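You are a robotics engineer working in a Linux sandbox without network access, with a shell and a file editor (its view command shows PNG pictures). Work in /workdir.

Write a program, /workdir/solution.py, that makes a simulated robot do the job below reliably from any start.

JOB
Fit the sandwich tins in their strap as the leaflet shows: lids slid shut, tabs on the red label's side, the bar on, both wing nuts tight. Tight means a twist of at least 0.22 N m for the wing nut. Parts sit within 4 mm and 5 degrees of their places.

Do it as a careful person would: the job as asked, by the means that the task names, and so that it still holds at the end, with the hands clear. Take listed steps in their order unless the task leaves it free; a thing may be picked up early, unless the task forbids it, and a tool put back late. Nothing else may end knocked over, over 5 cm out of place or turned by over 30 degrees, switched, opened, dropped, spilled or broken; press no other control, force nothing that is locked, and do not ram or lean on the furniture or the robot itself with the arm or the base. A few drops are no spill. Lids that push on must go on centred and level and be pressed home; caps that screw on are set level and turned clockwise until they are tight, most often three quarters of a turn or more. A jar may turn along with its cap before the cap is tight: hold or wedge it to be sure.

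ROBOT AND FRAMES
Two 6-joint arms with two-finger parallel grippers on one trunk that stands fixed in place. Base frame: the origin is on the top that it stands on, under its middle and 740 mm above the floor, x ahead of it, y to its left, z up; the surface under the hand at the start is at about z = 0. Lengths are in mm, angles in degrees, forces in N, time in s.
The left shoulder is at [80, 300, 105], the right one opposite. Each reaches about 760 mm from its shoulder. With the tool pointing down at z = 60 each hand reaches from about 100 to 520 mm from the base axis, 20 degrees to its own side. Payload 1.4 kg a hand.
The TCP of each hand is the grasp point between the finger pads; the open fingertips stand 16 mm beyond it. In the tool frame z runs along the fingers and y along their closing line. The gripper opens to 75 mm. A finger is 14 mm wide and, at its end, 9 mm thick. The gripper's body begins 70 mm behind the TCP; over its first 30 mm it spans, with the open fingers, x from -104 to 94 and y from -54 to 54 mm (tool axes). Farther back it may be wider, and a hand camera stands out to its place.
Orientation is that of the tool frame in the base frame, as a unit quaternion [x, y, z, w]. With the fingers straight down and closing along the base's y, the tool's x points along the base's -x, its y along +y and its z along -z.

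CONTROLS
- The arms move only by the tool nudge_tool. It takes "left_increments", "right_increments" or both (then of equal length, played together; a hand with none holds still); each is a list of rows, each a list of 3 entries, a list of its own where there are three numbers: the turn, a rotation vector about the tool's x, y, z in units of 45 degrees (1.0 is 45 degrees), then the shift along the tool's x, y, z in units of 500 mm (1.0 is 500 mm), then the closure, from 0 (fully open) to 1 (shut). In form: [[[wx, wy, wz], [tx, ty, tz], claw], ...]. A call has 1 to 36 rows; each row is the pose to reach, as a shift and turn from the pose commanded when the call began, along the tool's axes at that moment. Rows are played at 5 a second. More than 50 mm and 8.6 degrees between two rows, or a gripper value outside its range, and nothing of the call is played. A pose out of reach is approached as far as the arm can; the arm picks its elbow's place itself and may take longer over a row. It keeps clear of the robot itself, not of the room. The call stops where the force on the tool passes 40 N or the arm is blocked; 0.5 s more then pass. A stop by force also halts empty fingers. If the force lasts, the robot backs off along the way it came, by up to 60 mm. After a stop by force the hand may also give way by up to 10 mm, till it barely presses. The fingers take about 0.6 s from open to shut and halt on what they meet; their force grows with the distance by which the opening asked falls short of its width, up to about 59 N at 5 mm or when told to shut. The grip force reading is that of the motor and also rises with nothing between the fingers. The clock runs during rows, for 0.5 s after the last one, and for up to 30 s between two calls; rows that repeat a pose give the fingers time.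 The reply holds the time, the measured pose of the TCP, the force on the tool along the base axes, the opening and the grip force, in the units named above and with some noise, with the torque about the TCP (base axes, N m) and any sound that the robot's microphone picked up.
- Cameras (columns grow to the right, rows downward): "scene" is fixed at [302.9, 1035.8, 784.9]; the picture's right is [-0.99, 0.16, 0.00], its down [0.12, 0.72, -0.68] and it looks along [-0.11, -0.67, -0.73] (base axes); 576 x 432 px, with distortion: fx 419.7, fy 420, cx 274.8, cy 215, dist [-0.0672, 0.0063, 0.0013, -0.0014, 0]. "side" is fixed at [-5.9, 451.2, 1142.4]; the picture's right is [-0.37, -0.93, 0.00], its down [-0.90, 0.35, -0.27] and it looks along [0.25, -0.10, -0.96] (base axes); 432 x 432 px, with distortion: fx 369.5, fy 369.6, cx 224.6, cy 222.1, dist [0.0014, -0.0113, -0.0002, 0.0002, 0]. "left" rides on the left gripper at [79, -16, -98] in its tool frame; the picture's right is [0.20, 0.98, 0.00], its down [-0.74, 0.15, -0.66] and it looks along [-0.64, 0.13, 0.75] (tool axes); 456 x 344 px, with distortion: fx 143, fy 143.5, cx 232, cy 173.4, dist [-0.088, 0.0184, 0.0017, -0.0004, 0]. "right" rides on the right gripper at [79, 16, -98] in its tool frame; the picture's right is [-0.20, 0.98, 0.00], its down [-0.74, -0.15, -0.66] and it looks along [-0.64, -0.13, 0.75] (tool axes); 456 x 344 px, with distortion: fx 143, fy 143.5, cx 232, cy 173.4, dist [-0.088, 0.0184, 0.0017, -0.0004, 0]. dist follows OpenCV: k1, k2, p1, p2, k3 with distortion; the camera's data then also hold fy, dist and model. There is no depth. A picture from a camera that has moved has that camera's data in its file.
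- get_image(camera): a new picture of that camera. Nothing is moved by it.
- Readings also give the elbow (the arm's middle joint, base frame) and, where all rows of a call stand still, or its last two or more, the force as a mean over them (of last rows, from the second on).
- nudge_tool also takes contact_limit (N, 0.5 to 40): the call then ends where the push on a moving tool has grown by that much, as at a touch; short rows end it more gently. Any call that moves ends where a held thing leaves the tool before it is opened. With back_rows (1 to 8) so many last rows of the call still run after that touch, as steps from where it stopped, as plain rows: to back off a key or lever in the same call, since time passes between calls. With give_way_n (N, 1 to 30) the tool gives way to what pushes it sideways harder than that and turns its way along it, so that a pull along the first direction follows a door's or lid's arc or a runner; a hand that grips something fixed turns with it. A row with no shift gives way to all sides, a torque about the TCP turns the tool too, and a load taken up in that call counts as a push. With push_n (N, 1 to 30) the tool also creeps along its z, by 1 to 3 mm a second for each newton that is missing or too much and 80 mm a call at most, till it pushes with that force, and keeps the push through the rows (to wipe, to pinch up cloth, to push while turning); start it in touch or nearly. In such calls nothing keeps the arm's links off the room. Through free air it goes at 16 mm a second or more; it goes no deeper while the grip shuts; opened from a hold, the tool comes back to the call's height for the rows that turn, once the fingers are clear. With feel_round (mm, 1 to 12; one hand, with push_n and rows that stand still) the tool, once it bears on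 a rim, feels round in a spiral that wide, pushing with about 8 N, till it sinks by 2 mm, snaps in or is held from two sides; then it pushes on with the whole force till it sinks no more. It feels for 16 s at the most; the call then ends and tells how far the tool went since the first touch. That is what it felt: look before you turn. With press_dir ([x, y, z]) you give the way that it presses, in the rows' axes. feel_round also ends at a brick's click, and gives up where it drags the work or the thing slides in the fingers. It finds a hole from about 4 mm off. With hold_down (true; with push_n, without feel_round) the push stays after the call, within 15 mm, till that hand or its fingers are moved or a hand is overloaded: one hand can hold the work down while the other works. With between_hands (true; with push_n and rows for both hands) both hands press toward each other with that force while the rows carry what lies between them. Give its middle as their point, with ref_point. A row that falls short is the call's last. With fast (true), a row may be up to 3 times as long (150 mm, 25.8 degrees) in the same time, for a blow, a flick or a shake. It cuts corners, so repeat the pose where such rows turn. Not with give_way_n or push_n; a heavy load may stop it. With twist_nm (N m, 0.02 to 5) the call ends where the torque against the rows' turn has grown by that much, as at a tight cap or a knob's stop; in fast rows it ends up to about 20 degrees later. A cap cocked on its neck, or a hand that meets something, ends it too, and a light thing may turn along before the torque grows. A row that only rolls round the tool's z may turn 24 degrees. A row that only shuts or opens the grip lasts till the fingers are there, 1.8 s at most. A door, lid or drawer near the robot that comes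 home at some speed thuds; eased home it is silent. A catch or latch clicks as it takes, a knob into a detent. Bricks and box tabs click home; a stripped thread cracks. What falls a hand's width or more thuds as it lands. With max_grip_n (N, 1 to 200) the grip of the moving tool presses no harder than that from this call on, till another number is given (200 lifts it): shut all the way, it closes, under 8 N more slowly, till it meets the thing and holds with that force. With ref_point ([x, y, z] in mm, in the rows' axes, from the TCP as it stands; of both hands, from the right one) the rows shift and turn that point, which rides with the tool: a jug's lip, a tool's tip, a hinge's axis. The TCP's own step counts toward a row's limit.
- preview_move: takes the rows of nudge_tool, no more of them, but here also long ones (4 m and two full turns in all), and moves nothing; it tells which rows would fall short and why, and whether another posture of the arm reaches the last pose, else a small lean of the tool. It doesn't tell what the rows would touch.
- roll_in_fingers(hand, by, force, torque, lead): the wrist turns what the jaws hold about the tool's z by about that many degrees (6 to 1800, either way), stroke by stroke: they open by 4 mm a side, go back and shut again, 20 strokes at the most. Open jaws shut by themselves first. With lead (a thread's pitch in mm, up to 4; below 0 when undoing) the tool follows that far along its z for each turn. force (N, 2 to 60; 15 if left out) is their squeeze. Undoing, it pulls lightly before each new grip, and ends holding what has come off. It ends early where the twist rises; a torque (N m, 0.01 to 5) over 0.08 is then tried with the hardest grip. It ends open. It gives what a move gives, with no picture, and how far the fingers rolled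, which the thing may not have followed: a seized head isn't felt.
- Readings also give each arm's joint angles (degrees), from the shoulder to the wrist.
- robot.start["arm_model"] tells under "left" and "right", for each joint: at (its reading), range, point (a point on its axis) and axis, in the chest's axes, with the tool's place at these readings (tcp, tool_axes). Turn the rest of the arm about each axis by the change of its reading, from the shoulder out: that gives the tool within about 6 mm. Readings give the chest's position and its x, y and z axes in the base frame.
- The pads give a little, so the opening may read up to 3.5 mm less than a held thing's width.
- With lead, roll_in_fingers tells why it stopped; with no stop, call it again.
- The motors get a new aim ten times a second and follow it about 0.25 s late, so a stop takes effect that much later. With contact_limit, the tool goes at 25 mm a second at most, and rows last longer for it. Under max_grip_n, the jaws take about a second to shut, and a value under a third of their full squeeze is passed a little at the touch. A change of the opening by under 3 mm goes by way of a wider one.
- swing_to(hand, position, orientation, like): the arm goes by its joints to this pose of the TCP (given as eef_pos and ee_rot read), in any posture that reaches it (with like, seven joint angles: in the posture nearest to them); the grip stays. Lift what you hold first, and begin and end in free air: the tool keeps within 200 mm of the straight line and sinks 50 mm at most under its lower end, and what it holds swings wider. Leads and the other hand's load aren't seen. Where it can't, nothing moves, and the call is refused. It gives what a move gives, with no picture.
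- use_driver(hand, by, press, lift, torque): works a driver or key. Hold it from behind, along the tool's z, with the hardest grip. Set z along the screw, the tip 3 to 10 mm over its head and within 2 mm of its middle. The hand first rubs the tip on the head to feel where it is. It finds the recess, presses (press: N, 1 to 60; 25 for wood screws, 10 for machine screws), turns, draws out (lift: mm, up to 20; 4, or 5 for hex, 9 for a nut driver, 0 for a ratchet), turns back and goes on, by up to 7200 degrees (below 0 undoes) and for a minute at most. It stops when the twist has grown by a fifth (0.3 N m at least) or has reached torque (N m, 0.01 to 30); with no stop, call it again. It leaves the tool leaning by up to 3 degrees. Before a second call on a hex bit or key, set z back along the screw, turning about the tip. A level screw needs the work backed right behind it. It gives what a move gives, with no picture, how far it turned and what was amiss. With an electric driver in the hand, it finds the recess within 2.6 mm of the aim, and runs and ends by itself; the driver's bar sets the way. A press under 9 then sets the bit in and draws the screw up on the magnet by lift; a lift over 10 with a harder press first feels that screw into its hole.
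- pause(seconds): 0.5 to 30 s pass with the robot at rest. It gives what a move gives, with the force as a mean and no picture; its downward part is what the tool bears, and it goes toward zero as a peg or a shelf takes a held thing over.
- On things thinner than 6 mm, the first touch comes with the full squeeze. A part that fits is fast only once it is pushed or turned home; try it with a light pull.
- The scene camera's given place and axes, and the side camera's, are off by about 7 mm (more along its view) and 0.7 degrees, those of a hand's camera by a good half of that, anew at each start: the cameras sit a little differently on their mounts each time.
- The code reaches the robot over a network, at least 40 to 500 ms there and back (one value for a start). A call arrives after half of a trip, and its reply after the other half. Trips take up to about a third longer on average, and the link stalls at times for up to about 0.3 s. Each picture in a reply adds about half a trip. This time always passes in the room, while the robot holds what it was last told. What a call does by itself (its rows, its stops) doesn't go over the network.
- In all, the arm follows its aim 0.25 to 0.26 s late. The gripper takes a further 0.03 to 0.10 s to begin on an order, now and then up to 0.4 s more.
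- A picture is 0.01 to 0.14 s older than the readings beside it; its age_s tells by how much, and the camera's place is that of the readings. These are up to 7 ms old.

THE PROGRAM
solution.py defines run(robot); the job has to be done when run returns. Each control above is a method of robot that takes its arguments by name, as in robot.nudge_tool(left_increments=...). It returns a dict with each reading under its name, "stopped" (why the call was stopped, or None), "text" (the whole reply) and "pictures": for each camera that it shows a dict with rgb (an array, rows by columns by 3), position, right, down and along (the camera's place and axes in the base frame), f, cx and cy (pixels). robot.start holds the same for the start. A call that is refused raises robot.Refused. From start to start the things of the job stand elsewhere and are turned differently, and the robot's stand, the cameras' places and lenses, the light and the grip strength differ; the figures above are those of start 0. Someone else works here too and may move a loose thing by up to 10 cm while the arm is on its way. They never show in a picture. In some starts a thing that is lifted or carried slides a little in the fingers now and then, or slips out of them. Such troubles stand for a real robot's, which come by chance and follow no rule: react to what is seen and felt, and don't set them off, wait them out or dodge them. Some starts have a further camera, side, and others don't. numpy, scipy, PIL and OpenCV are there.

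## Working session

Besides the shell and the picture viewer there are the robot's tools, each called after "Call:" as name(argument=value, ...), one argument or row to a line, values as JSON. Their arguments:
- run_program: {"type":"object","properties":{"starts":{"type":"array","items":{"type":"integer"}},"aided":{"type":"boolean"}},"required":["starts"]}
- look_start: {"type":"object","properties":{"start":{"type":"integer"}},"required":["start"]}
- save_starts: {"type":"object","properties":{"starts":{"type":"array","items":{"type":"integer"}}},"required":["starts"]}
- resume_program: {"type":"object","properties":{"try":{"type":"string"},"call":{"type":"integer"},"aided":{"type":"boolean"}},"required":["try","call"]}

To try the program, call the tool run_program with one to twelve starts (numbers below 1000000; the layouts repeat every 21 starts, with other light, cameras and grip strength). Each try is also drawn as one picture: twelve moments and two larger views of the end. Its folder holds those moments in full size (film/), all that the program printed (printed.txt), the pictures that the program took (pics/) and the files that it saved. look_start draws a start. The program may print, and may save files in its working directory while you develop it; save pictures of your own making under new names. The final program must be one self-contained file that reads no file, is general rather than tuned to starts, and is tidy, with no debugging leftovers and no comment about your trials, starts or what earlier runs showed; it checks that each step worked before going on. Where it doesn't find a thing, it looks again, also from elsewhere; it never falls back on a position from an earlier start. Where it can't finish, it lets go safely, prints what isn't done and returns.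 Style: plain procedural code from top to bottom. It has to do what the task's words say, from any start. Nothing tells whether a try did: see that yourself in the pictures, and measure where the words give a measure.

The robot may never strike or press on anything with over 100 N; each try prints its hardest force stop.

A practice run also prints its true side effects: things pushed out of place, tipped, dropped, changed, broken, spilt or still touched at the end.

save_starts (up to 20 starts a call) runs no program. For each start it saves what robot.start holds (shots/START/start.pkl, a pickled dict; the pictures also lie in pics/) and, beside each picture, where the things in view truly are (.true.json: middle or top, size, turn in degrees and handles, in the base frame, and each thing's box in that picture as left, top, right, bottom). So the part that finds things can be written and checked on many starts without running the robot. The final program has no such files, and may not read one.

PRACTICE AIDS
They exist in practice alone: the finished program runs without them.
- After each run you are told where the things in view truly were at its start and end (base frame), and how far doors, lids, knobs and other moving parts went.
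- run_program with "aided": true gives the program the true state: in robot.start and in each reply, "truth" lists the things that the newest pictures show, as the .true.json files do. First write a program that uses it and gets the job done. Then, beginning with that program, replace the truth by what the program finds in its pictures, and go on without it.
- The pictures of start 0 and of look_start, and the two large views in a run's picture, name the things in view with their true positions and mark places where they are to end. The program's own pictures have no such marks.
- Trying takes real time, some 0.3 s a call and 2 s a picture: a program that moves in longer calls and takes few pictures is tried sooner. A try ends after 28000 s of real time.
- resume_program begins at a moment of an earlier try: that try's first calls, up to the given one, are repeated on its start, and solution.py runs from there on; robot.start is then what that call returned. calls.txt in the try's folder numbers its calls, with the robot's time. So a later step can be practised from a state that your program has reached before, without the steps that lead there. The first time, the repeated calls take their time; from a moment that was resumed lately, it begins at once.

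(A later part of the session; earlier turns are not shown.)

```bash
cd /workdir; cat src/a_base.py src/b_see.py
```

```text
"""Fit four sandwich tins in their strap: tins, sliding lids, locking bar, wing nuts.

The left arm does the work and its hand camera does the seeing. Models of the parts are
fitted to the edges in each picture, and one Kalman filter keeps the poses of all parts
together with the errors of the arm's readings. Lengths are in mm, angles in degrees,
poses are 4 x 4 matrices. The strap, the tins and the lids share their axes: x is the way
that a lid slides on (away from the red label), y runs along the strap and z is up.
"""
from contextlib import suppress
from functools import lru_cache
from heapq import heappop, heappush
from itertools import product

import cv2
import numpy as np
from scipy.spatial import ConvexHull
from scipy.spatial.transform import Rotation

S = {}  # what is known during a run: the robot, its readings, the things and their errors


# ---------------------------------------------------------------- poses

X, Y, Z = 0, 1, 2


def shift(x=0.0, y=0.0, z=0.0):
    pose = np.eye(4)
    pose[:3, 3] = x, y, z
    return pose


def turn(axis, angle):
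    pose = np.eye(4)
    i, j = (axis + 1) % 3, (axis + 2) % 3
    pose[i, i] = pose[j, j] = np.cos(np.radians(angle))
    pose[j, i] = np.sin(np.radians(angle))
    pose[i, j] = -pose[j, i]
    return pose


def frame(position, axes):
    pose = shift(*position)
    pose[:3, :3] = axes
    return pose


def inverse(pose):
    return frame(-pose[:3, :3].T @ pose[:3, 3], pose[:3, :3].T)


def carry(pose, points):
    return np.asarray(points, float) @ pose[:3, :3].T + pose[:3, 3]


def twist(step):
    """The pose made of a shift (first three numbers) and a rotation vector (last three)."""
    return frame(step[:3], Rotation.from_rotvec(np.radians(step[3:])).as_matrix())


def step_between(a, b):
    """The twist that leads from pose a to pose b, in the axes of a."""
    pose = inverse(a) @ b
    return np.r_[pose[:3, 3], np.degrees(Rotation.from_matrix(pose[:3, :3]).as_rotvec())]


def gap_between(a, b):
    step = step_between(a, b)
    return np.linalg.norm(step[:3]), np.linalg.norm(step[3:])


def adjoint(pose):
    """Takes a small twist in the axes of the pose to the axes in which the pose is given."""
    axes = pose[:3, :3]
    lever = np.radians(np.cross(pose[:3, 3], axes.T).T)
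    return np.block([[axes, lever], [np.zeros((3, 3)), axes]])


def heading(pose):
    return np.degrees(np.arctan2(pose[1, 0], pose[0, 0]))


def pointing(yaw, tilt=0.0):
    """Fingers down with the camera behind them, leaning out by tilt toward the heading yaw."""
    return turn(Z, yaw) @ turn(Y, 180 - tilt)


# ---------------------------------------------------------------- the left arm

FOOT = shift(60, 300, 0)
UPPER_ARM, FOREARM, BEND = 264.0, 252.25, 13.76
WRIST_TO_TOOL = shift(44, 0, 166.3)
HOME = shift(400, 300, 130) @ pointing(0)  # where the tool starts, and where its place is read most truly
JOINT_RANGE = np.array([[-148, -88, 22, -88, 2, -118], [173, 118, 175, 88, 178, 118]])

# The arm's unknowns: the zeros of its joints, their play, its stand (height, two leans), its sag, its elbow's gain.
ZEROS, PLAY, STAND, SAG, GAIN = slice(0, 6), slice(6, 12), slice(12, 15), slice(15, 17), 17
ARM_SPREAD = np.r_[0, 2, 2, 3, 2.5, 2.5, np.full(6, 0.2), 6, 0.4, 0.8, 0.6, 0.6, 0.01]


def links(joints):
    """Poses of the shoulder, the elbow, the wrist and the tool."""
    shoulder = FOOT @ turn(Z, -joints[0]) @ shift(20, 0, 105) @ turn(Y, joints[1])
    elbow = shoulder @ shift(z=UPPER_ARM) @ turn(Y, joints[2] - BEND)
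    wrist = elbow @ shift(z=FOREARM) @ turn(Y, joints[3] + BEND)
    tool = wrist @ shift(z=74) @ turn(X, 90 - joints[4]) @ turn(Z, -joints[5]) @ WRIST_TO_TOOL
    return shoulder, elbow, wrist, tool


def solve_joints(tool):
    """Joint angles of a faultless arm for this pose; beyond its reach, those with a straight elbow."""
    wrist = tool @ inverse(WRIST_TO_TOOL)
    azimuth = azimuth_of(wrist)
    wrist = turn(Z, -azimuth) @ inverse(FOOT) @ wrist
    side = np.degrees(np.arcsin(np.clip(wrist[1, 2], -1, 1)))
    pitch = np.degrees(np.arctan2(wrist[0, 2], wrist[2, 2])) % 360
    out = wrist[0, 3] - 20 - 74 * np.sin(np.radians(pitch))
    up = wrist[2, 3] - 105 - 74 * np.cos(np.radians(pitch))
    fold = np.arccos(np.clip((out**2 + up**2 - UPPER_ARM**2 - FOREARM**2) / (2 * UPPER_ARM * FOREARM), -1, 1))
    lean = np.degrees(np.arctan2(out, up) - np.arctan2(FOREARM * np.sin(fold), UPPER_ARM + FOREARM * np.cos(fold)))
    elbow = np.degrees(fold) + BEND
    roll = heading(turn(X, side) @ turn(Y, -pitch) @ wrist)
    return np.array([-azimuth, lean, elbow, pitch - lean - elbow, 90 + side, -roll])


def azimuth_of(pose):
    """The heading from the shoulder to a pose."""
    return np.degrees(np.arctan2(pose[Y, 3] - FOOT[Y, 3], pose[X, 3] - FOOT[X, 3]))


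def joint_errors(joints, arm):
    upper, fore = np.sin(np.radians([joints[1], joints[1] + joints[2] - BEND]))
    bent = arm[SAG] * [upper + fore - 1, fore - 1] + (0, arm[GAIN] * (joints[2] - 90))
    return arm[ZEROS] + arm[PLAY] + np.r_[0, bent, 0, 0, 0]


@lru_cache
def stand(*arm):
    """How the arm stands. Whatever its errors, they leave the tool's place at home as it is read."""
    arm, home = np.array(arm), solve_joints(HOME)
    height, roll, pitch = arm[STAND]
    lean = FOOT @ turn(X, roll) @ turn(Y, pitch) @ inverse(FOOT)
    miss = HOME - lean @ links(home + joint_errors(home, arm) - arm[PLAY])[3]
    return shift(*miss[:2, 3], height) @ lean


def tool_at(joints, arm=None):
    """Where the tool truly is when the joints read so."""
    arm = S["arm"] if arm is None else arm
    return stand(*arm) @ links(joints + joint_errors(joints, arm))[3]


def joints_for(tool):
    """What the joints read when the tool truly has this pose."""
    true = solve_joints(inverse(stand(*S["arm"])) @ tool)
    return true - joint_errors(true - S["arm"][ZEROS], S["arm"])


def joint_room(tool):
    """Degrees left to the nearest end of a joint's range; below zero the pose is out of reach.
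    Those of the elbow count for less, since a nearly straight arm feels forces badly."""
    joints = joints_for(tool)
    return min(((joints - JOINT_RANGE[0]) / (1, 1, 3, 1, 1, 1)).min(), (JOINT_RANGE[1] - joints).min())


# ---------------------------------------------------------------- shapes

WOOD, DARK, RED, BRASS, GREY, BLUE, STEEL, BLACK = range(8)
POCKETS = (-123, -41, 41, 123)
STUDS = (-180, 180)
STUD_TOP, POST_TOP, BAR_THICKNESS = 77.0, 52.4, 8.0
NUT_SEAT, THREAD_START = POST_TOP + BAR_THICKNESS, STUD_TOP - 9.5
TIN_SEAT, TIN_HEIGHT, LID_SEAT, REST_TOP = 2.0, 48.0, 43.3, 14.0

# The ways in which a nut lies once it has fallen over, with its top toward x: on either wing or on both.
SIDES = [shift(z=height) @ turn(Y, pitch) @ turn(Z, roll) @ shift(z=-10)
         for height, pitch, roll in ((7, 93, -19), (7, 93, 19), (6.2, 117, 0))]

# Which way brightness, redness and blueness change across an edge from one paint to another.
CONTRAST = np.zeros((8, 8, 3))
for darker, lighter, change in [
        (DARK, WOOD, (1, .5, -.5)), (BLACK, WOOD, (1, .5, -.5)), (GREY, WOOD, (0, .6, -1)), (DARK, GREY, (1, 0, 0)),
        (WOOD, RED, (-.3, 1, 0)), (DARK, RED, (0, 1, 0)), (GREY, RED, (-.3, 1, 0)),
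        (WOOD, BRASS, (-.4, .3, -1)), (DARK, BRASS, (0, .5, -1)), (GREY, BRASS, (-.3, .5, -1)),
        (WOOD, BLUE, (-.5, -1, 1)), (DARK, BLUE, (0, -1, 1)), (GREY, BLUE, (-.5, -1, 1)), (BRASS, BLUE, (0, -1, 1))]:
    CONTRAST[darker, lighter] = change
    CONTRAST[lighter, darker] = np.negative(change)


def box(x0, x1, y0, y1, z0, z1):
    return list(product((x0, x1), (y0, y1), (z0, z1)))


def rod(y, *rings):
    angles = np.radians(np.arange(0, 360, 22.5))
    return [(radius * np.cos(a), y + radius * np.sin(a), z) for radius, z in rings for a in angles]


def rounded(length, width, z):
    return [(a * (length - u), b * (width - v), z)
            for a, b in product((-1, 1), repeat=2) for u, v in ((0, 2.8), (.85, .85), (2.8, 0))]


def make_shape(pieces, spacing=1.5):
    """Convex pieces (corners, paint) as solids, with points strung along all of their edges."""
    solids, strung = [], []
    for corners, paint in pieces:
        corners = np.array(corners, float)
        hull = ConvexHull(corners)
        middle, planes = corners.mean(0), np.unique(hull.equations.round(6), axis=0)
        paints = np.where((paint == GREY) & (planes[:, 2] < .9), STEEL, paint)  # its sides mirror the table
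        solids.append(dict(planes=planes, paints=paints, middle=middle,
                           radius=np.linalg.norm(corners - middle, axis=1).max()))
        for face, corner in product(range(len(hull.simplices)), range(3)):
            other = hull.neighbors[face, corner]
            normals = hull.equations[[face, other], :3]
            if other > face and normals[0] @ normals[1] < .99999:
                a, b = corners[np.delete(hull.simplices[face], corner)]
                count = int(np.ceil(np.linalg.norm(b - a) / spacing))
                points = a + np.outer(np.arange(count) + .5, b - a) / count
                strung.append(np.c_[points, np.tile(np.r_[(b - a) / count, normals.ravel()], (count, 1))])
    points, along, normal_a, normal_b = np.split(np.vstack(strung), 4, axis=1)
    return dict(solids=solids, points=points, along=along, normals=(normal_a, normal_b))


def strap_pieces():
    pieces = [(box(-53.8, -49.6, -45, 45, 2.5, 23.4), RED)]
    for s in (-1, 1):
        pieces += [(box(s * 49.9, s * 52.7, -192, 192, 0, 22.7), DARK),
                   (box(s * 21.7, s * 38.3, -192, 192, 0, TIN_SEAT), DARK),
                   (box(-49.9, 49.9, s * 168.1, s * 192, 2, 6), DARK),
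                   (rod(s * 180, (6.9, 3), (6.9, POST_TOP)), DARK),
                   (rod(s * 180, (2.6, 50), (2.6, 75), (1.7, STUD_TOP)), STEEL)]
        pieces += [(box(-49.9, 49.9, y + s * 24, y + s * 26.6, 2, 19.9), DARK) for y in POCKETS]
    return pieces


def tin_pieces():
    pieces = [(rounded(47.3, 21.3, 0) + rounded(48.3, 22.3, 1.5) + rounded(50, 24.5, TIN_HEIGHT), BRASS)]
    for s in (-1, 1):
        lip = product((-1, 1), ((50, 23), (50, 26), (43, 28)), (45.5, TIN_HEIGHT))
        pieces.append(([(a * x, s * y, z) for a, (x, y), z in lip], BRASS))
    return pieces


def lid_pieces():
    pieces = [(box(-52, 50, -30.5, 30.5, 5.2, 7.5), GREY),
              (box(-47.3, -19.9, -1.9, 1.9, 6.5, 21) + box(-43.3, -23.9, -1.9, 1.9, 21, 25), RED),
              (box(-52, -50, -20, 20, 0, 6.2), GREY)]
    return pieces + [(box(-50, 40, s * 25.1, s * 30.5, 0, 6.2), GREY) for s in (-1, 1)]


def nut_pieces():
    wing = ((6, .5), (17.5, 10), (17.5, 18.4), (15, 21), (9, 18), (6, 8))
    wings = [([(x, s * y, z) for x in (-1.9, 1.9) for y, z in wing], STEEL) for s in (-1, 1)]
    return wings + [(rod(0, (7.5, 0), (6.8, 10)), GREY)]


def finger_pieces(width):
    pieces = []
    for s in (-1, 1):
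        tip, knee, root, foot = (
            box(x0, x1, s * (width / 2 + y0), s * (width / 2 + y1), z, z) for x0, x1, y0, y1, z in (
                (-6.7, 6.5, 0, 2.3, 16), (-28.9, 6.5, .6, 7, -10.3), (-66.6, 5.6, 3.4, 25.3, -52.7),
                (-66.6, 5.6, 4, 22.8, -61.8)))
        pieces += [(tip + knee, BLACK), (knee + root + foot, BLACK)]
    return pieces + [(box(-45, 5.6, width / 2 - 34, width / 2 + 23.5, -68, -61.8), BLACK)]


SHAPES = dict(
    strap=make_shape(strap_pieces()), tin=make_shape(tin_pieces()), lid=make_shape(lid_pieces()),
    bar=make_shape([(box(-10.8, 10.8, -192, 192, 0, BAR_THICKNESS), BLUE)]), nut=make_shape(nut_pieces(), 1),
    gripper=make_shape([(box(-104, 6, -50, 50, -160, -66), BLACK)], 5))


# ---------------------------------------------------------------- the things and their errors

COUNTS = dict(strap=1, leaflet=1, tin=4, lid=4, bar=1, nut=2)
ON_TABLE = np.array([1, 1, 0, 0, 0, .6])  # the ways in which a thing that stands can be off
CREEP = .15 * ON_TABLE  # how far it may have gone from one picture to the next


def set_up(robot):
    kinds = ["camera"] + [kind for kind, count in COUNTS.items() for _ in range(count)]
    things = [dict(kind=kind, parent=None, pose=None, drift=np.zeros(6), fit=None, done=False, failed=[],
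                   errors=slice(len(ARM_SPREAD) + 6 * i, len(ARM_SPREAD) + 6 * i + 6)) for i, kind in enumerate(kinds)]
    S.clear()
    S.update(robot=robot, hand=dict(kind="hand"), camera=things[0], strap=things[1], things=things[1:], grip=0.0,
             arm=np.zeros(len(ARM_SPREAD)), spread=np.diag(np.r_[ARM_SPREAD, np.zeros(6 * len(things))] ** 2))
    note_reply(robot.start)
    S.update(looked_from=S["joints"], aim=S["joints"], way=np.zeros(6), rests=[], mounts=[])
    put(S["camera"], S["hand"], given_mount(robot.start["pictures"]["left"]), (3, 3, 3, .4, .4, .4))


def read_pose(reply, hand="left"):
    return frame(reply[hand + "_eef_pos"], Rotation.from_quat(reply[hand + "_ee_rot"]).as_matrix())


def given_pose(picture):
    axes = np.transpose([picture["right"], picture["down"], picture["along"]])
    return frame(picture["position"], Rotation.from_matrix(axes).as_matrix())


def given_mount(picture):
    """Where the robot takes its camera to be on the tool, as a mean over all pictures up to this one."""
    S["mounts"].append(step_between(read_pose(S["reply"]), given_pose(picture)))
    return twist(np.median(S["mounts"], axis=0))


def note_reply(reply):
    S.update(reply=reply, joints=solve_joints(read_pose(reply)), width=reply["left_grip_width"])


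def root(thing):
    """The thing that stands on the table or is held and that carries this one."""
    return thing if thing["parent"] is None or thing["parent"] is S["hand"] else root(thing["parent"])


def known(*kinds):
    return [t for t in S["things"] if root(t)["pose"] is not None and (not kinds or t["kind"] in kinds)]


def family(thing):
    return [t for t in known() if root(t) is thing]


def put(thing, parent, pose, spread, drift=0.0):
    """Note that a thing sits so on its parent (None is the table), give or take the spread."""
    errors = thing["errors"]
    thing.update(parent=parent, pose=pose, drift=np.zeros(6) + drift)
    S["spread"][errors, :] = S["spread"][:, errors] = 0
    doubt(thing, spread)


def doubt(thing, spread):
    """Widen a thing's spread. It is given in the tool's axes if it is held, in the table's if it is loose,
    and else in its own."""
    pose = thing["pose"]
    if not is_held(thing):
        pose = np.eye(4) if thing["parent"] else frame((0, 0, 0), pose[:3, :3])
    axes = adjoint(inverse(pose))
    S["spread"][thing["errors"], thing["errors"]] += axes @ np.diag(np.square(spread, dtype=float)) @ axes.T


def is_held(thing):
    return thing["parent"] is S["hand"] and thing is not S["camera"]


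def place_of(thing):
    if thing is None:
        return np.eye(4)
    if thing is S["hand"]:
        return tool_at(S["joints"])
    return place_of(thing["parent"]) @ thing["pose"]


def is_upright(thing):
    """Whether a loose thing stands as it should on the table, or on the bar's rest."""
    return np.allclose(place_of(thing)[2], (0, 0, 1, REST_TOP * (thing["kind"] == "bar")), atol=.05)


def is_toppled(pose):
    return pose[Z, Z] < .5


def sway(thing):
    """The twist of a thing, in the table's axes, for each of the filter's unknowns."""
    rates = np.zeros((6, len(S["spread"])))
    if thing is S["hand"]:
        back = inverse(place_of(thing))
        for i, change in enumerate(np.eye(len(ARM_SPREAD)) * 1e-3):
            moved = tool_at(S["joints"], S["arm"] + change) @ back
            rates[:, i] = np.r_[moved[:3, 3], np.degrees(moved[[2, 0, 1], [1, 2, 0]])] * 1e3
    elif thing is not None:
        rates += sway(thing["parent"])
        rates[:, thing["errors"]] += adjoint(place_of(thing))
    return rates


def correct(change):
    S["arm"] = S["arm"] + change[:len(ARM_SPREAD)]
    for thing in [S["camera"]] + known():
        thing["pose"] = thing["pose"] @ twist(change[thing["errors"]])


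def forget_play():
    """The joints' play changes as the arm moves."""
    kept = np.ones(len(S["spread"]))
    kept[PLAY] = .85 * np.exp(-np.abs(S["joints"] - S["looked_from"]).max() / 20)
    S["arm"] = S["arm"] * kept[:len(ARM_SPREAD)]
    S["spread"] = S["spread"] * np.outer(kept, kept)
    S["spread"][PLAY, PLAY] += np.diag((1 - kept[PLAY] ** 2) * ARM_SPREAD[PLAY] ** 2)
    S["looked_from"] = S["joints"]


# ---------------------------------------------------------------- fitting shapes to pictures

FIT_STAGES = ((12, (7, 5, 3.5, 2.5)), (6, (2.5, 1.8, 1.2)), (3, (1, .7)))  # px: reach, then blurs
GOOD_FIT = dict(strap=.55, tin=.55, lid=.55, bar=.55, nut=.46)  # the share of its edges that must show
CLEAR_FIT = dict(strap=.55, tin=.65, lid=.65, bar=.72, nut=.58)  # the same, for a thing at a new place
ENOUGH_EDGE = 8


def take_picture():
    picture = dict(S["robot"].get_image(camera="left")["pictures"]["left"])
    colours = cv2.cvtColor(np.float32(picture["rgb"]) / 255, cv2.COLOR_RGB2YCrCb) * np.float32([255, 400, 400])
    S["joints"] = solve_joints(given_pose(picture) @ inverse(given_mount(picture)))
    picture.update(joints=S["joints"], fingers=make_shape(finger_pieces(S["width"]), 1),
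                   colours=cv2.GaussianBlur(colours, (0, 0), .5))
    return picture


def project(picture, points):
    k1, k2, p1, p2 = picture["dist"][:4]
    depth = np.maximum(points[..., 2], 1.0)
    x, y = points[..., 0] / depth, points[..., 1] / depth
    r2 = x * x + y * y
    radial = 1 + k1 * r2 + k2 * r2 * r2
    return np.stack([picture["f"] * (x * radial + 2 * p1 * x * y + p2 * (r2 + 2 * x * x)) + picture["cx"],
                     picture["fy"] * (y * radial + 2 * p2 * x * y + p1 * (r2 + 2 * y * y)) + picture["cy"]], -1)


def in_picture(picture, points, border=4):
    pixels = project(picture, points)
    limit = np.array(picture["rgb"].shape[1::-1]) - 1 - border
    return (points[..., 2] > 10) & ((pixels > border) & (pixels < limit)).all(-1)


def cast_rays(scene, rays):
    """Depth, paint and surface normal of what unit rays from the camera meet first."""
    depth, paint, normal = np.full(len(rays), 1e4), np.zeros(len(rays), int), np.zeros((len(rays), 3))
    for shape, pose in scene:
        eye = inverse(pose)[:3, 3]
        for solid in shape["solids"]:
            middle = carry(pose, solid["middle"])
            tangent = middle @ middle - solid["radius"] ** 2
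            near = np.flatnonzero(rays @ middle > (np.sqrt(tangent) if tangent > 0 else -1e9))
            normals = solid["planes"][:, :3] @ pose[:3, :3].T
            slope = rays[near] @ normals.T + 1e-12
            meets = -(solid["planes"] @ np.r_[eye, 1]) / slope
            entries = np.where(slope < 0, meets, -1e9)
            entry = entries.max(1)
            hit = (0 < entry) & (entry < np.where(slope > 0, meets, 1e9).min(1)) & (entry < depth[near])
            face = entries[hit].argmax(1)
            depth[near[hit]], paint[near[hit]], normal[near[hit]] = entry[hit], solid["paints"][face], normals[face]
    return depth, paint, normal


def outline(picture, shape, pose):
    """Points about 3 px apart on the edges that face the camera, and their directions, in its axes."""
    to_eye = inverse(pose)[:3, 3] - shape["points"]
    a, b = shape["normals"]
    faces_a, faces_b = (to_eye * a).sum(1) > 0, (to_eye * b).sum(1) > 0
    shown = (faces_a != faces_b) | (faces_a & ((a * b).sum(1) < .6))
    points, along = carry(pose, shape["points"][shown]), shape["along"][shown] @ pose[:3, :3].T
    inside = in_picture(picture, points)
    points, along = points[inside], along[inside]
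    run = np.cumsum(np.linalg.norm(project(picture, points + along) - project(picture, points), axis=1))
    chosen = np.diff(run // 3, prepend=0) > 0
    return points[chosen], along[chosen]


def expected_edges(picture, things):
    """The edge points of these things that nothing hides, with what should show on their two sides."""
    view = inverse(place_of(S["camera"]))
    hand = view @ place_of(S["hand"])
    parts = {id(t): (SHAPES[t["kind"]], view @ place_of(t)) for t in known(*SHAPES)}
    parts[id(S["hand"])] = (picture["fingers"], hand)
    outlines = [outline(picture, *parts[id(t)]) for t in things]
    owner = np.repeat(np.arange(len(things)), [len(points) for points, _ in outlines])
    points, along = (np.vstack(part) for part in zip(*outlines))
    pixels = project(picture, points)
    tangent = project(picture, points + .01 * along) - pixels
    across = tangent[:, ::-1] * (-1, 1) / np.linalg.norm(tangent, axis=1, keepdims=True)
    sideways = np.cross(points, along)
    sideways /= np.linalg.norm(sideways, axis=1, keepdims=True)
    gain = ((project(picture, points + .01 * sideways) - pixels) * across).sum(1, keepdims=True) / .01
    rays = np.vstack([points + offset * sideways / gain for offset in (-2.5, -.15, .15, 2.5)])
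    scene = list(parts.values()) + [(SHAPES["gripper"], hand)]
    depth, paint, normal = cast_rays(scene, rays / np.linalg.norm(rays, axis=1, keepdims=True))
    depth, paint, normal = depth.reshape(4, -1), paint.reshape(4, -1), normal.reshape(4, -1, 3)
    changes = (paint[1:] != paint[:-1]) | ((paint[1:] != WOOD) & ((normal[1:] * normal[:-1]).sum(2) < .6))
    distance = np.linalg.norm(points, axis=1)
    seen = changes[1] & (np.abs(depth[1:3].min(0) - distance) < .6 + .008 * distance)
    weight = np.where(paint[1] != paint[2], 1, .25) * np.where(changes[0] | changes[2], .4, 1)
    rates = np.c_[sideways * gain, np.radians(np.cross(points, sideways * gain))]
    edges = dict(owner=owner, pixels=pixels, across=across, rates=rates, weight=weight,
                 contrast=CONTRAST[paint[1], paint[2]])
    return {name: values[seen] for name, values in edges.items()}


def search_edges(picture, edges, reach):
    """Offsets and credit of the three strongest edges that the picture shows across each expected one."""
    offsets = np.arange(-reach - 1, reach + 1.1, .5)
    profile = 0
    for sidestep in (-1, 0, 1):
        start = edges["pixels"] + sidestep * edges["across"][:, ::-1] * (1, -1)
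        path = np.float32(start[:, None] + offsets[:, None] * edges["across"][:, None])
        profile = profile + cv2.remap(picture["colours"], path, None, cv2.INTER_CUBIC, None, cv2.BORDER_REPLICATE) / 3
    change = profile[:, 2:] - profile[:, :-2]
    size = np.linalg.norm(change, axis=2) * np.where((change * edges["contrast"][:, None]).sum(2) >= 0, 1, .1)
    before, here, after = size[:, :-2], size[:, 1:-1], size[:, 2:]
    strength = np.where((here > before) & (here >= after), here, 0)
    place = offsets[2:-2] + .25 * (before - after) / np.minimum(before - 2 * here + after, -1e-6)
    best = np.argsort(-strength, 1)[:, :3]
    place, strength = np.take_along_axis(place, best, 1), np.take_along_axis(strength, best, 1)
    credit = np.minimum(strength / 12, 1) ** 2 * np.sqrt(strength / (strength[:, :1] + 1e-6))
    return np.clip(place, -reach, reach), credit


def fit_shapes(picture, things):
    """Correct the filter by the edges of these things. Gives the share of each one's edges that was
    found, or None for a thing that hardly shows."""
    prior, total = S["spread"], np.zeros(len(S["spread"]))
    for reach, blurs in FIT_STAGES:
        edges = expected_edges(picture, things)
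        if not len(edges["owner"]):
            return [None] * len(things)
        place, credit = search_edges(picture, edges, reach)
        to_view, camera = adjoint(inverse(place_of(S["camera"]))), sway(S["camera"])
        rates = np.zeros((len(place), len(total)))
        for i, thing in enumerate(things):
            own = edges["owner"] == i
            rates[own] = edges["rates"][own] @ (to_view @ (sway(thing) - camera))
        unsure = np.maximum(1.5 * np.sqrt(np.abs(((rates @ prior) * rates).sum(1))), .7)
        change = np.zeros(len(total))
        for blur in np.repeat(blurs, 3):
            blur = np.minimum(blur, unsure)
            miss = place - (rates @ change)[:, None]
            likely = credit * np.exp(-.5 * (miss / blur[:, None]) ** 2)
            found = edges["weight"] * likely.sum(1) / (likely.sum(1) + .15)
            weighted = rates.T * (found / (2 * blur) ** 2)
            after = np.linalg.solve(np.eye(len(total)) + prior @ (weighted @ rates), prior)
            target = (likely * miss).sum(1) / (likely.sum(1) + 1e-9) + rates @ (total + change)
            change = after @ (weighted @ target) - total
        correct(change)
        total += change
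    S["spread"] = (after + after.T) / 2
    expected, found = (np.bincount(edges["owner"], w, len(things)) for w in (edges["weight"], found))
    return [f / e if e >= ENOUGH_EDGE else None for f, e in zip(found, expected)]


def remember():
    return S["arm"], S["spread"].copy(), [dict(t) for t in [S["camera"]] + S["things"]]


def recall(memory):
    S.update(arm=memory[0], spread=memory[1].copy())
    for thing, before in zip([S["camera"]] + S["things"], memory[2]):
        thing.update(before)


def match(picture, things=None):
    """Fit the things to a picture, leaving out those that are not where they are expected.
    Each one's "fit" then tells the share of its edges that was found, or is None if it hardly shows."""
    S["joints"] = picture["joints"]
    forget_play()
    things = things or known(*SHAPES)
    for thing in things:
        doubt(thing, thing["drift"])
    memory, shares = remember(), []
    while things:
        fits = list(zip(things, fit_shapes(picture, things)))
        shares += fits
        spare = [(t, share - GOOD_FIT[t["kind"]]) for t, share in fits if share is not None]
        worst = min([margin for _, margin in spare], default=0)
        if worst >= 0:
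            break
        things = [t for t, margin in spare if margin > min(worst + .15, 0)]
        recall(memory)
    for thing, share in shares:
        thing["fit"] = share


def share_found(thing):
    """The mean fit of a thing and of what it carries."""
    return np.mean([t["fit"] for t in family(thing) or [thing] if t["fit"] is not None] or [0])


def fits(thing):
    return share_found(thing) >= GOOD_FIT[thing["kind"]]


def is_astray(thing):
    """Whether a thing should show in the last picture and clearly does not."""
    return thing["fit"] is not None and share_found(thing) < GOOD_FIT[thing["kind"]] - .12
```

```bash
cd /workdir; cat src/c_find.py src/d_room.py; cat dev/final.py
```

```text
# ---------------------------------------------------------------- finding things by their colours

CELL = 3.0
WORK_AREA = (-120, 930, -380, 950)
ROBOT_FEET = ((10, 110, 190, 410), (0, 120, -430, -170), (-60, 60, -60, 60))


def patch(colour, heights, area, hole=(0, 0, 0, 0)):
    """A rectangle (x0, x1, y0, y1) of a thing, less a hole, that shows a colour at all of these heights."""
    return colour, heights, area, hole


# For each kind: the headings to try, and its patches. A minus before a colour means anything else.
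PATTERNS = dict(
    strap=(range(0, 360, 4), [patch("-wood", (14,), (-53, 53, -192, 192)), patch("red", (13,), (-58, -48, -45, 45)),
                              patch("wood", (10,), (-75, 75, -215, 215), (-58, 58, -197, 197))]),
    leaflet=(range(0, 360, 4), [patch("light", (0,), (4, 50, y - 70, y + 70)) for y in (-140, 0, 140)]
             + [patch("-light", (0,), (4, 20, y - 18, y + 18)) for y in (-255, 255)]
             + [patch("wood", (0,), (-14, -3, -210, 210))]),
    tin=(range(0, 180, 6), [patch("brass", (4, 24, 46), (-49, 49, -24, 24)),
                            patch("-brass", (4, 24, 46), (-62, 62, -38, 38), (-53, 53, -29, 29))]),
    lid=(range(0, 360, 8), [patch("-wood", (7,), (-50, 50, -30, 30)), patch("red", (16,), (-47, -20, -4, 4)),
                            patch("wood", (5,), (-63, 63, -43, 43), (-54, 54, -34, 34))]),
    bar=(range(0, 180, 2), [patch("blue", (20,), (-10, 10, -192, 192)),
                            patch("-blue", (20,), (-25, 25, -210, 210), (-14, 14, -195, 195))]),
    nut=(range(0, 180, 15), [patch("plain", (7,), (-5, 5, -11, 11)),
                             patch("wood", (7,), (-30, 30, -33, 33), (-19, 19, -23, 23))]))
LEAST_SCORE = .12
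NUT_MERIT = 1.25  # the least for a nut at a new place


def ramp(values, low, high):
    return np.clip((values - low) / (high - low), 0, 1)


def silhouette(picture, parts):
    """The pixels that these shapes cover, given their poses in the camera's axes."""
    mask = np.zeros(picture["rgb"].shape[:2], np.uint8)
    for shape, pose in parts:
        for solid in shape["solids"]:
            own = (shape["points"] @ solid["planes"][:, :3].T + solid["planes"][:, 3]).max(1) < .01
            points = carry(pose, shape["points"][own])
            if (ahead := points[:, 2] > 10).any():
                pixels = np.clip(project(picture, points[ahead]), -999, 999)
                cv2.fillConvexPoly(mask, cv2.convexHull(np.int32(pixels)), 1)
    return mask


def colour_maps(picture):
    """How much each pixel looks like each colour. The gripper serves as the neutral hue, its fingers as black.
    The hand and the lids that are already shut leave no free view."""
    if "maps" not in picture:
        view = inverse(S["camera"]["pose"])
        fingers = silhouette(picture, [(picture["fingers"], view)])
        hand = fingers | silhouette(picture, [(SHAPES["gripper"], view)])
        view = view @ inverse(tool_at(picture["joints"]))
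        lids = silhouette(picture, [(SHAPES["lid"], view @ place_of(t)) for t in known("lid") if t["done"]])
        red, green, blue = cv2.split(np.log(cv2.GaussianBlur(np.float32(picture["rgb"]), (0, 0), .6) + 8))
        u, v = (channel - np.median(channel[hand > 0]) for channel in (red - green, blue - green))
        maps = dict(brass=ramp(-v, .4, .6) * ramp(-v - u, 0, .2), red=ramp(u, .3, .55) * ramp(u + v, 0, .2),
                    blue=ramp(v - u, .3, .6), free=cv2.dilate(hand | lids, np.ones((9, 9))) == 0)
        glare = ramp(np.float32(picture["rgb"][..., 0]), 240, 252)
        warm = ramp(u - v + .06 * glare, .11, .2)
        coloured = np.minimum(maps["brass"] + maps["red"] + maps["blue"], 1)
        maps.update(wood=warm * (1 - coloured), plain=(1 - warm) * (1 - coloured))
        picture["maps"] = dict(maps, light=maps["plain"] * ramp(green - np.median(green[fingers > 0]), .45, .75))
    return picture["maps"]


def cells(area):
    """The x and y of each cell of a rectangle."""
    return np.meshgrid(np.arange(area[0], area[1], CELL), np.arange(area[2], area[3], CELL), indexing="ij")


def colour_layer(pictures, colour, height, area):
    """A colour as seen from above at one height, mostly from the nearest and steepest pictures."""
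    x, y = cells(area)
    total, weight = np.full(x.shape, .3e-6), np.full(x.shape, 1e-6)
    for picture in pictures:
        camera = tool_at(picture["joints"]) @ S["camera"]["pose"]
        points = carry(inverse(camera), np.dstack([x, y, np.full(x.shape, height)]))
        pixels, maps = np.float32(project(picture, points)), colour_maps(picture)
        free, shown = (cv2.remap(np.float32(maps[name]), pixels, None, cv2.INTER_LINEAR) for name in ("free", colour))
        share = free * (points[..., 2] > 10) * (camera[2, 3] / np.linalg.norm(points, axis=2)) ** 5
        total, weight = total + share * shown, weight + share
    return np.float32(total / weight)


def within(x, y, area, margin=0.0):
    return (x > area[0] - margin) & (x < area[1] + margin) & (y > area[2] - margin) & (y < area[3] + margin)


def covered(kind, pose, x, y, margin):
    """Which cells lie within the margin of the area that a thing of this kind covers at this pose."""
    local = carry(inverse(pose), np.dstack([x, y, np.zeros(x.shape)]))
    area = (0, 900, -230, 230) if kind == "leaflet" else PATTERNS[kind][1][0][2]
    return within(local[..., 0], local[..., 1], area, margin)


def likely_places(kind, pictures, area):
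    """Scores and poses at which the colours look like a thing of this kind, away from known things, best first."""
    headings, patches = PATTERNS[kind]
    layers = []
    for colour, heights, _, _ in patches:
        layer = np.min([colour_layer(pictures, colour.lstrip("-"), z, area) for z in heights], axis=0)
        layers.append(1 - layer if colour.startswith("-") else layer)
    size = CELL * np.ceil(max(np.hypot(np.abs(p[2][:2]).max(), p[2][3]) for p in patches) / CELL)
    square = cells((-size, size + 1, -size, size + 1))
    x, y = cells(area)
    best, best_heading = np.zeros(x.shape), np.zeros(x.shape)
    for angle in headings:
        local = np.tensordot(turn(Z, -angle)[:2, :2], square, 1)
        score = 1
        for layer, (_, _, outer, hole) in zip(layers, patches):
            mask = np.float32(within(*local, outer) & ~within(*local, hole))
            score = score * cv2.filter2D(layer, -1, mask / mask.sum(), borderType=cv2.BORDER_CONSTANT)
        best_heading[score > best] = angle
        best = np.maximum(best, score)
    for other in known():
        if not is_held(other):
            best[covered(other["kind"], place_of(other), x, y, 8)] = 0
    for robot_part in ROBOT_FEET:
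        best[within(x, y, robot_part)] = 0
    places = []
    while best.max() > LEAST_SCORE and len(places) < 8:
        cell = np.unravel_index(best.argmax(), best.shape)
        pose = shift(x[cell], y[cell], REST_TOP * (kind == "bar")) @ turn(Z, best_heading[cell])
        places.append((best[cell], pose))
        best[covered(kind, pose, x, y, 20)] = 0
    return places


def clearest(pictures, thing):
    """The pictures in the order of how much they show of a thing."""
    def shown(picture):
        S["joints"] = picture["joints"]
        return expected_edges(picture, family(thing))["weight"].sum()
    return sorted(pictures, key=shown, reverse=True)


def gleam(nut, picture):
    """How well the faces of a nut that mirror the room, and not the table, cover what shows as plain metal."""
    view, maps = inverse(place_of(S["camera"])), colour_maps(picture)
    rays = carry(view, np.mgrid[-26:27, -26:27, :1].reshape(3, -1).T + carry(place_of(nut), (0, 0, 9)))
    pixels = np.float32(project(picture, rays)).reshape(53, 53, 2)
    rays /= np.linalg.norm(rays, axis=1, keepdims=True)
    normals = cast_rays([(SHAPES["nut"], view @ place_of(nut))], rays)[2]
    mirrored = rays - 2 * (rays * normals).sum(1, keepdims=True) * normals
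    bright = cv2.GaussianBlur(np.float32(mirrored @ view[:3, Z] > 0).reshape(53, 53), (0, 0), .8)
    free, plain = (cv2.remap(np.float32(maps[name]), pixels, None, cv2.INTER_LINEAR) for name in ("free", "plain"))
    return 2 * (free * bright * plain).sum() / ((free * (bright**2 + plain**2)).sum() + 1e-6)


def merit(thing, picture):
    """How well a thing fits the picture. The few edges of a loose nut are not enough to go by."""
    return share_found(thing) + (gleam(thing, picture) if thing["kind"] == "nut" and thing["parent"] is None else 0)


def best_fit(thing, picture, parent, guesses, spread, drift):
    """Fit a thing to a picture from each of these poses and keep the best. Tells whether it fits."""
    before, results = remember(), []
    for pose in guesses:
        recall(before)
        put(thing, parent, pose, spread, drift)
        match(picture, family(thing) or [thing])
        results.append((fits(thing) + merit(thing, picture), remember()))
    recall(max(results, key=lambda result: result[0])[1])
    return fits(thing)


def fit_on_table(thing, picture, pose):
    """Fit a loose thing about a pose. A nut is tried at all headings, upright and on its side;
    the way that it lay before is given the benefit of the doubt."""
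    if thing["kind"] != "nut":
        return best_fit(thing, picture, None, [pose], 7 * ON_TABLE, CREEP)
    middle = shift(*carry(pose, (0, 0, 10))[:2]) @ turn(Z, heading(pose @ turn(Z, 90)) - 90)
    standing = [middle @ turn(Z, angle) @ shift(y=aside) for angle, aside in product(range(0, 180, 20), (0, -8, 8))]
    lying = [middle @ turn(Z, angle) @ shift(aside) @ side
             for angle, aside, side in product(range(0, 360, 20), (-4, 4), SIDES)]
    groups = [(lying[:6], .25), (standing, .05), (lying[6:], 0)] if is_toppled(pose) else [(standing, .18), (lying, 0)]
    before, results = remember(), []
    for guesses, bonus in groups:
        recall(before)
        best_fit(thing, picture, None, guesses, (5, 5, 0, 0, 0, 12), CREEP)
        results.append((merit(thing, picture) + bonus, remember()))
        if results[-1][0] > 1.55:
            break
    recall(max(results, key=lambda result: result[0])[1])
    if len(results) > 1: say('nut lies?', *[round(r[0], 2) for r in results], thing['fit'], thing['pose'][2, :3])
    return fits(thing)


def shows_clearly(thing, picture):
    return share_found(thing) > CLEAR_FIT[thing["kind"]] or fits(thing) and merit(thing, picture) > 1


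def find(things, pictures, area=WORK_AREA):
    """Put things of one kind at the places that look most like them and where their edges show."""
    kind, missing = things[0]["kind"], list(things)
    for thing in things:
        thing["pose"] = None
    for _, pose in likely_places(kind, pictures, area):
        thing = missing[0]
        put(thing, None, pose, 7 * ON_TABLE)
        if kind in SHAPES and not any(fit_on_table(thing, p, pose) and (kind != "nut" or merit(thing, p) > NUT_MERIT)
                                      for p in clearest(pictures, thing)[:3]):
            thing["pose"] = None
        elif not (missing := missing[1:]):
            break
    S["joints"] = pictures[-1]["joints"]


def around(pose, distance):
    x, y = pose[:2, 3]
    return x - distance, x + distance, y - distance, y + distance


def slants(axis, angle, *heights):
    return [(turn(axis, side * angle), height) for side, height in product((-1, 1), heights)]


# How a thing that fell can come to lie: turned so about its middle, which is then this high.
MIDDLE = dict(tin=24, lid=4, bar=4)
LIES = dict(
    tin=slants(X, 25, 34) + slants(Y, 18, 38) + slants(X, 55, 38) + slants(X, 90, 25, 46) + [(np.eye(4), 47)],
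    lid=slants(Y, 12, 16) + slants(Y, 30, 30) + slants(X, 25, 18, 40) + [(np.eye(4), z) for z in (28, 54)],
    bar=slants(X, 5, 22, 70) + slants(Y, 90, 24) + [(np.eye(4), z) for z in (4, 18, 58, 72)])


def mean_fit(thing, pictures):
    """Fit a thing to each picture that shows it. Gives the mean share of its edges that was found."""
    shares = []
    for picture in pictures * 2:
        match(picture, [thing])
        shares += [] if thing["fit"] is None else [thing["fit"]]
    return np.mean(shares[len(shares) // 2:] or [0])


def find_fallen(thing, pictures):
    """Find a thing near its last place, however it lies. Tells whether it shows."""
    kind, was, before = thing["kind"], place_of(thing), remember()
    thing["pose"] = None
    trials = []
    for place in [was] + [pose for _, pose in likely_places(kind, pictures, around(was, 220))[:3]]:
        put(thing, None, place, 7 * ON_TABLE)
        picture = clearest(pictures, thing)[0]
        eye = (tool_at(picture["joints"]) @ S["camera"]["pose"])[:3, 3]
        sight = carry(place, (0, 0, MIDDLE[kind])) - eye
        fit_on_table(thing, picture, shift(*place[:2, 3], REST_TOP * (kind == "bar")) @ turn(Z, heading(place)))
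        trials.append((share_found(thing), .06, remember()))
        for lie, height in LIES[kind]:
            recall(before)
            middle = shift(*eye + sight * (height - eye[2]) / sight[2]) @ turn(Z, heading(place))
            best_fit(thing, picture, None, [middle @ lie @ shift(z=-MIDDLE[kind])], (9, 9, 9, 13, 13, 13), .2)
            trials.append((share_found(thing), 0, remember()))
        recall(before)
    results = []
    for _, bonus, memory in sorted(trials, key=lambda trial: -trial[0] - trial[1])[:5]:
        recall(memory)
        share = mean_fit(thing, pictures)
        sunk = carry(thing["pose"], body_points(kind))[:, 2].min() < -6
        results.append((0 if sunk else share + bonus, remember()))
    share, memory = max(results, key=lambda result: result[0])
    say('FALLEN', kind, [round(r[0], 2) for r in results], step_between(np.eye(4), memory[2][1 + [t is thing for t in S['things']].index(True)]['pose']))
    recall(memory if share > GOOD_FIT[kind] + .06 else before)
    S["joints"] = pictures[-1]["joints"]
    return share > GOOD_FIT[kind] + .06


def find_strap(pictures):
    """Find the strap in one picture and follow it through the others, which teaches the errors of the arm."""
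    strap = S["strap"]
    strap["pose"] = None
    memory = remember()
    places = [(*place, picture) for picture in pictures
              for place in likely_places("strap", [picture], around(tool_at(picture["joints"]), 380))[:1]]
    for _, pose, first in sorted(places, key=lambda place: -place[0]):
        if best_fit(strap, first, None, [pose], 30 * ON_TABLE, CREEP):
            shares = []
            for picture in sorted(pictures, key=lambda p: np.linalg.norm(p["joints"] - first["joints"])):
                match(picture, family(strap))
                shares += [share_found(strap)] if strap["fit"] else []
            if len(shares) > 2 and np.median(shares) > .65:
                return
        recall(memory)


# ---------------------------------------------------------------- room to move

# What the hand must not touch, as boxes (x0, x1, y0, y1, z0, z1) in the axes of each thing.
BOXES = dict(
    strap=[(-54, 53, -192, 192, 0, 23)] + [(-r, r, y - r, y + r, 0, top)
                                           for y in STUDS for r, top in ((7, POST_TOP), (3, STUD_TOP))],
    tin=[(-50, 50, y, y + 6, 0, TIN_HEIGHT) for y in (-28, 22)] + [(x, x + 3, -24, 24, 0, TIN_HEIGHT)
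                                                                   for x in (-50, 47)],
    lid=[(-52, 50, -30.5, 30.5, 0, 7.5), (-47, -20, -2, 2, 0, 25)],
    bar=[(-11, 11, -192, 192, 0, BAR_THICKNESS)],
    nut=[(-7.5, 7.5, -7.5, 7.5, 0, 10), (-2, 2, -17.5, 17.5, 0, 21)])
LEAFLET_LEAN, LEAFLET_BOX = 22, (-10, 200, -225, 225, 0, 305)
REST_BOXES = [(-25, 25, y - 10, y + 10, -REST_TOP, 0) for y in (-110, 110)]  # the blocks under the bar
ROBOT_BOXES = [(turn(Z, angle), (-55, 55, -23, 23, 0, 130)) for angle in (0, 45, 90, 135)]  # the trunk's foot
ROBOT_BOXES += [(np.eye(4), limits) for limits in (
    (-200, 35, -35, 35, 130, 600),  # the trunk
    (0, 130, -370, -240, 0, 500), (100, 400, -460, -260, 130, 500),  # the parked right arm
    (24, 96, 200, 400, 0, 5), (24, 96, -400, -200, 0, 5))]  # the arms' foot plates
TURRET_BOX, UPPER_ARM_BOX = (-45, 60, -45, 45, 0, 140), (-25, 25, -25, 25, 0, UPPER_ARM)

# The undersides of a finger, which widens in steps, and of its rack: how far they reach along -x and y, and their z.
FINGER_STEPS = ((7, 0, 9, 16), (33, 0, 11.5, 6.5), (53, 0, 20, -11.5), (81, 0, 26.5, -31.5), (98, 0, 28, -45.5),
                (83, -36, -9, -47))
FINGER_POINTS = np.array([(x, y, z) for out, y0, y1, z in FINGER_STEPS for x in np.linspace(-out, 7, 2 + out // 9)
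                          for y in np.linspace(y0, y1, 2 + int(y1 - y0) // 10)])
HAND_BALLS = np.array([(x, y, -74, 16) for x in range(-92, 1, 15) for y in (-42, -21, 0, 21, 42)]  # the body
                      + [(-44, 0, z, 44) for z in (-110, -140, -170)]  # its motor
                      + [(79, -16, -102, 26), (55, -12, -120, 22), (25, -6, -130, 22)])  # the camera
WRIST_BALLS = np.array(list(product((-82, -60, -38), (-17, 0, 17), (56, 76, 96), [15])))  # a motor that stands out


def obstacles(without=None):
    """Poses and limits of the boxes of all that stands about."""
    boxes = ROBOT_BOXES + list(product(S["rests"], REST_BOXES))
    boxes += [(place_of(t) @ turn(Y, LEAFLET_LEAN), LEAFLET_BOX) for t in known("leaflet")]
    return boxes + [(place_of(t), limits) for t in known(*BOXES) for limits in BOXES[t["kind"]]
                    if t is not without and not is_held(t)]


def distances(points, boxes):
    """How far each point lies from the nearest box."""
    poses, limits = (np.array(part, float) for part in zip(*boxes))
    local = (points - poses[:, None, :3, 3]) @ poses[:, :3, :3]
    beyond = np.maximum(limits[:, None, 0::2] - local, local - limits[:, None, 1::2])
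    return (np.linalg.norm(np.maximum(beyond, 0), axis=2) + np.minimum(beyond.max(2), 0)).min(0)


def body_points(kind):
    return SHAPES[kind]["points"][::5]


def finger_points(opening):
    return np.vstack([(FINGER_POINTS + (0, opening / 2, 0)) * (1, side, 1) for side in (-1, 1)])


def clearance(tool, opening, boxes, load=None):
    """The smallest gap between the boxes and the hand, the wrist or the points of a load in the tool's axes.
    Only the fingers and the load may come down to the table."""
    joints = solve_joints(tool)
    shoulder, elbow, wrist, _ = links(joints)
    points = carry(tool, finger_points(opening) if load is None else np.vstack([finger_points(opening), load]))
    bulk = [np.c_[carry(pose, b[:, :3]), b[:, 3]] for pose, b in ((tool, HAND_BALLS), (wrist, WRIST_BALLS))]
    balls = np.vstack([np.c_[points, np.zeros(len(points))]] + bulk)
    own = [(FOOT @ turn(Z, -joints[0]), TURRET_BOX), (shoulder, UPPER_ARM_BOX)]
    arm = np.vstack([carry(wrist, [(0, 0, 0), (0, 0, 74)]), carry(elbow, [(0, 0, z) for z in (0, 80, 160)])])
    return min((distances(balls[:, :3], boxes + own) - balls[:, 3]).min(), distances(arm, boxes).min() - 50,
               (balls[len(points):, 2] - balls[len(points):, 3]).min(), 4 * points[:, 2].min() + 6)


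def awkwardness(tools, opening, boxes):
    """A cost for coming near the joints' limits or the boxes in any of these poses; infinite if too near."""
    room = min(joint_room(tool) for tool in tools)
    if room < 0:
        return np.inf
    gap = min(clearance(tool, opening, boxes) for tool in tools)
    return np.inf if gap < 0 else 2 * max(0, 8 - room) + 3 * max(0, 5 - gap) ** 2


# ---------------------------------------------------------------- ways to hold things

FULL_OPENING = 75.0
TILTS, SKEWS = (0, -10, 10, -20, 20, 30, 40, 50, 58), (0, -10, 10, -20, 20)


def tips_at(x, y, z, yaw, tilt):
    """The tool's pose when the lowest corner of its fingertips is z above this point."""
    corner = 6.6 * abs(np.sin(np.radians(tilt)))
    return shift(x, y, z + corner) @ pointing(yaw, tilt) @ shift(z=-16)


def grip(pose, width, cost, final=True):
    """A hold: the tool's pose on the thing before and after the fingers shut, the width between them, and the
    thing's pose on a spot where it is set down. A final one serves to fit the thing; the others only to move it."""
    return dict(pose=pose, held=pose, width=width, opening=min(max(width + 13, 24), FULL_OPENING), rest=np.eye(4),
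                cost=cost, final=final)


def pinch(x, y, z, yaw, tilt, skew, width, cost):
    """A hold on a thin wall. The fingers may come askew; the thing turns as they shut."""
    hold = grip(tips_at(x, y, z, yaw, tilt), width, cost + abs(tilt) + abs(skew), False)
    return dict(hold, pose=tips_at(x, y, z, yaw + skew, tilt), opening=24 + abs(skew) / 4)


def both_ways(grips):
    """These grips from either end of a thing that looks the same from both."""
    return grips + [dict(hold, pose=turn(Z, 180) @ hold["pose"]) for hold in grips]


def tin_grips():
    grips = [grip(shift(x, 0, TIN_HEIGHT) @ pointing(0, tilt), 56, abs(tilt) - x)
             for x, tilt in product((0, -15, -30), TILTS)]
    for side, tilt, skew in product((-1, 1), TILTS, SKEWS):
        grips += [pinch(-22, side * 25, 38, 0, tilt, skew, 6.5, 70),
                  pinch(-48.5, side * 4, 38, side * 90, tilt, skew, 3.2, 70)]
    return both_ways(grips)


def lid_grips():
    grips = []
    for tilt in TILTS + (-24, -15, -5):
        grips += [grip(tips_at(x, 0, 2, 0, tilt), 61, abs(tilt) + abs(x - 15)) for x in (15, 0, -15, 30)]
        grips += [grip(tips_at(x, 0, 2, yaw, tilt), 61, abs(tilt) + 20 + abs(x), False)
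                  for x, yaw in ((0, 180), (30, 180), (-30, 180), (-30, 0))]
        grips += [pinch(-33.5, 0, 11, yaw, tilt, skew, 3.8, 30) for yaw in (0, 180) for skew in SKEWS + (-30, 30)]
    return grips


def bar_grips():
    grips = [grip(tips_at(0, 0, -3, yaw, tilt), 21.6, abs(tilt)) for yaw in (90, -90) for tilt in TILTS[:5]]
    return grips + [dict(hold, opening=28, cost=hold["cost"] + 30) for hold in grips]


def across_wings(tilt):
    return grip(tips_at(0, 0, 6, 0, tilt), 35, abs(tilt))


def across_hub(tilt, yaw=90):
    return grip(tips_at(0, 0, 2, yaw, tilt), 14.8, abs(tilt) + abs(yaw - 90) + 20, False)


def nut_grips():
    tilts = TILTS[:7] + (-24, 45)
    return both_ways([across_wings(tilt) for tilt in tilts + (-30,)]
                     + [across_hub(tilt, yaw) for tilt in tilts for yaw in (90, 75, 105, 60, 120)]
                     + [pinch(0, 12, 11, 90, tilt, skew, 3.8, 50) for tilt in tilts for skew in SKEWS]
                     + [pinch(0, y, 11, 90, tilt, skew, 3.8, 38 + y)
                        for y, tilt, skew in product((12, 15), (-30, -36), SKEWS + (-30, 30, -40, 40))])


def righting_grips(side):
    """Holds on a nut that lies so. Where the hand can lean far enough the other way afterwards, the nut drops
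    on its base when it is let go. With the other holds it is only laid down elsewhere."""
    grips = []
    for yaw, tilt in product((0, 180), (-24, -12, 0, 12, 24, 36, 42, 47)):
        x = 4 + tilt * (-.1 if yaw else .1)
        tips = [inverse(side) @ tips_at(x, 0, .5, yaw + skew, tilt) for skew in (0, -20, 20)]
        along = inverse(side) @ tips_at(-4.5, 0, .5, yaw + 90, tilt)
        grips += [dict(grip(tips[0], 34.5, 250 + abs(tilt) + 30 * (pose is not tips[0]), False), pose=pose, opening=50,
                       rest=turn(Z, yaw) @ side) for pose in tips]
        grips.append(dict(grip(along, 12, 300 + abs(tilt), False), opening=40, rest=turn(Z, yaw) @ side))
        for tilt_after in (-43, -36, -28) if yaw else (50,):
            rest = pointing(0, tilt_after) @ inverse(tips[0])
            lean = np.degrees(np.arccos(rest[Z, Z]))
            points = np.vstack([body_points("nut"), carry(tips[0], finger_points(34.5))])
            rest[:3, 3] = 0, 0, 1 - (points @ rest[Z, :3]).min()
            if lean < 30:
                grips.append(dict(grip(tips[0], 34.5, 2 * lean + 3 * rest[Z, 3], False), rest=rest))
    return grips


GRIPS = dict(tin=tin_grips(), lid=lid_grips(), bar=bar_grips(), nut=nut_grips())
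RIGHTING_GRIPS = [righting_grips(side) for side in SIDES]


def grips_for(kind, pose):
    if kind == "nut" and is_toppled(pose):
        return RIGHTING_GRIPS[np.argmax([side[Z, :3] @ pose[Z, :3] for side in SIDES])]
    return GRIPS[kind]
import glob,re,ast,sys
src=''.join(open(f).read() for f in sorted(glob.glob('/workdir/src/[a-z]_*.py')))
src=''.join(l for l in src.splitlines(True) if not re.search(r'\bsay\(',l)).replace('    begin(robot)\n','    set_up(robot)\n')
ast.parse(src); open(sys.argv[1] if len(sys.argv)>1 else '/workdir/solution.py','w').write(src)
print(len(src.splitlines()),'lines; long:',[i+1 for i,l in enumerate(src.splitlines()) if len(l)>120])
```

```bash
cd /workdir; python dev/final.py; python -m pyflakes solution.py 2>&1 | head; grep -n "say\|open(\|print(\|truth" solution.py; python -c "import solution"; cp solution.py dev/final_v8.py
```

```text
1964 lines; long: []
python3.13: No module named pyflakes
1963:        print(f"Stopped: {trouble}. Not fitted: {', '.join(left)}.")
```

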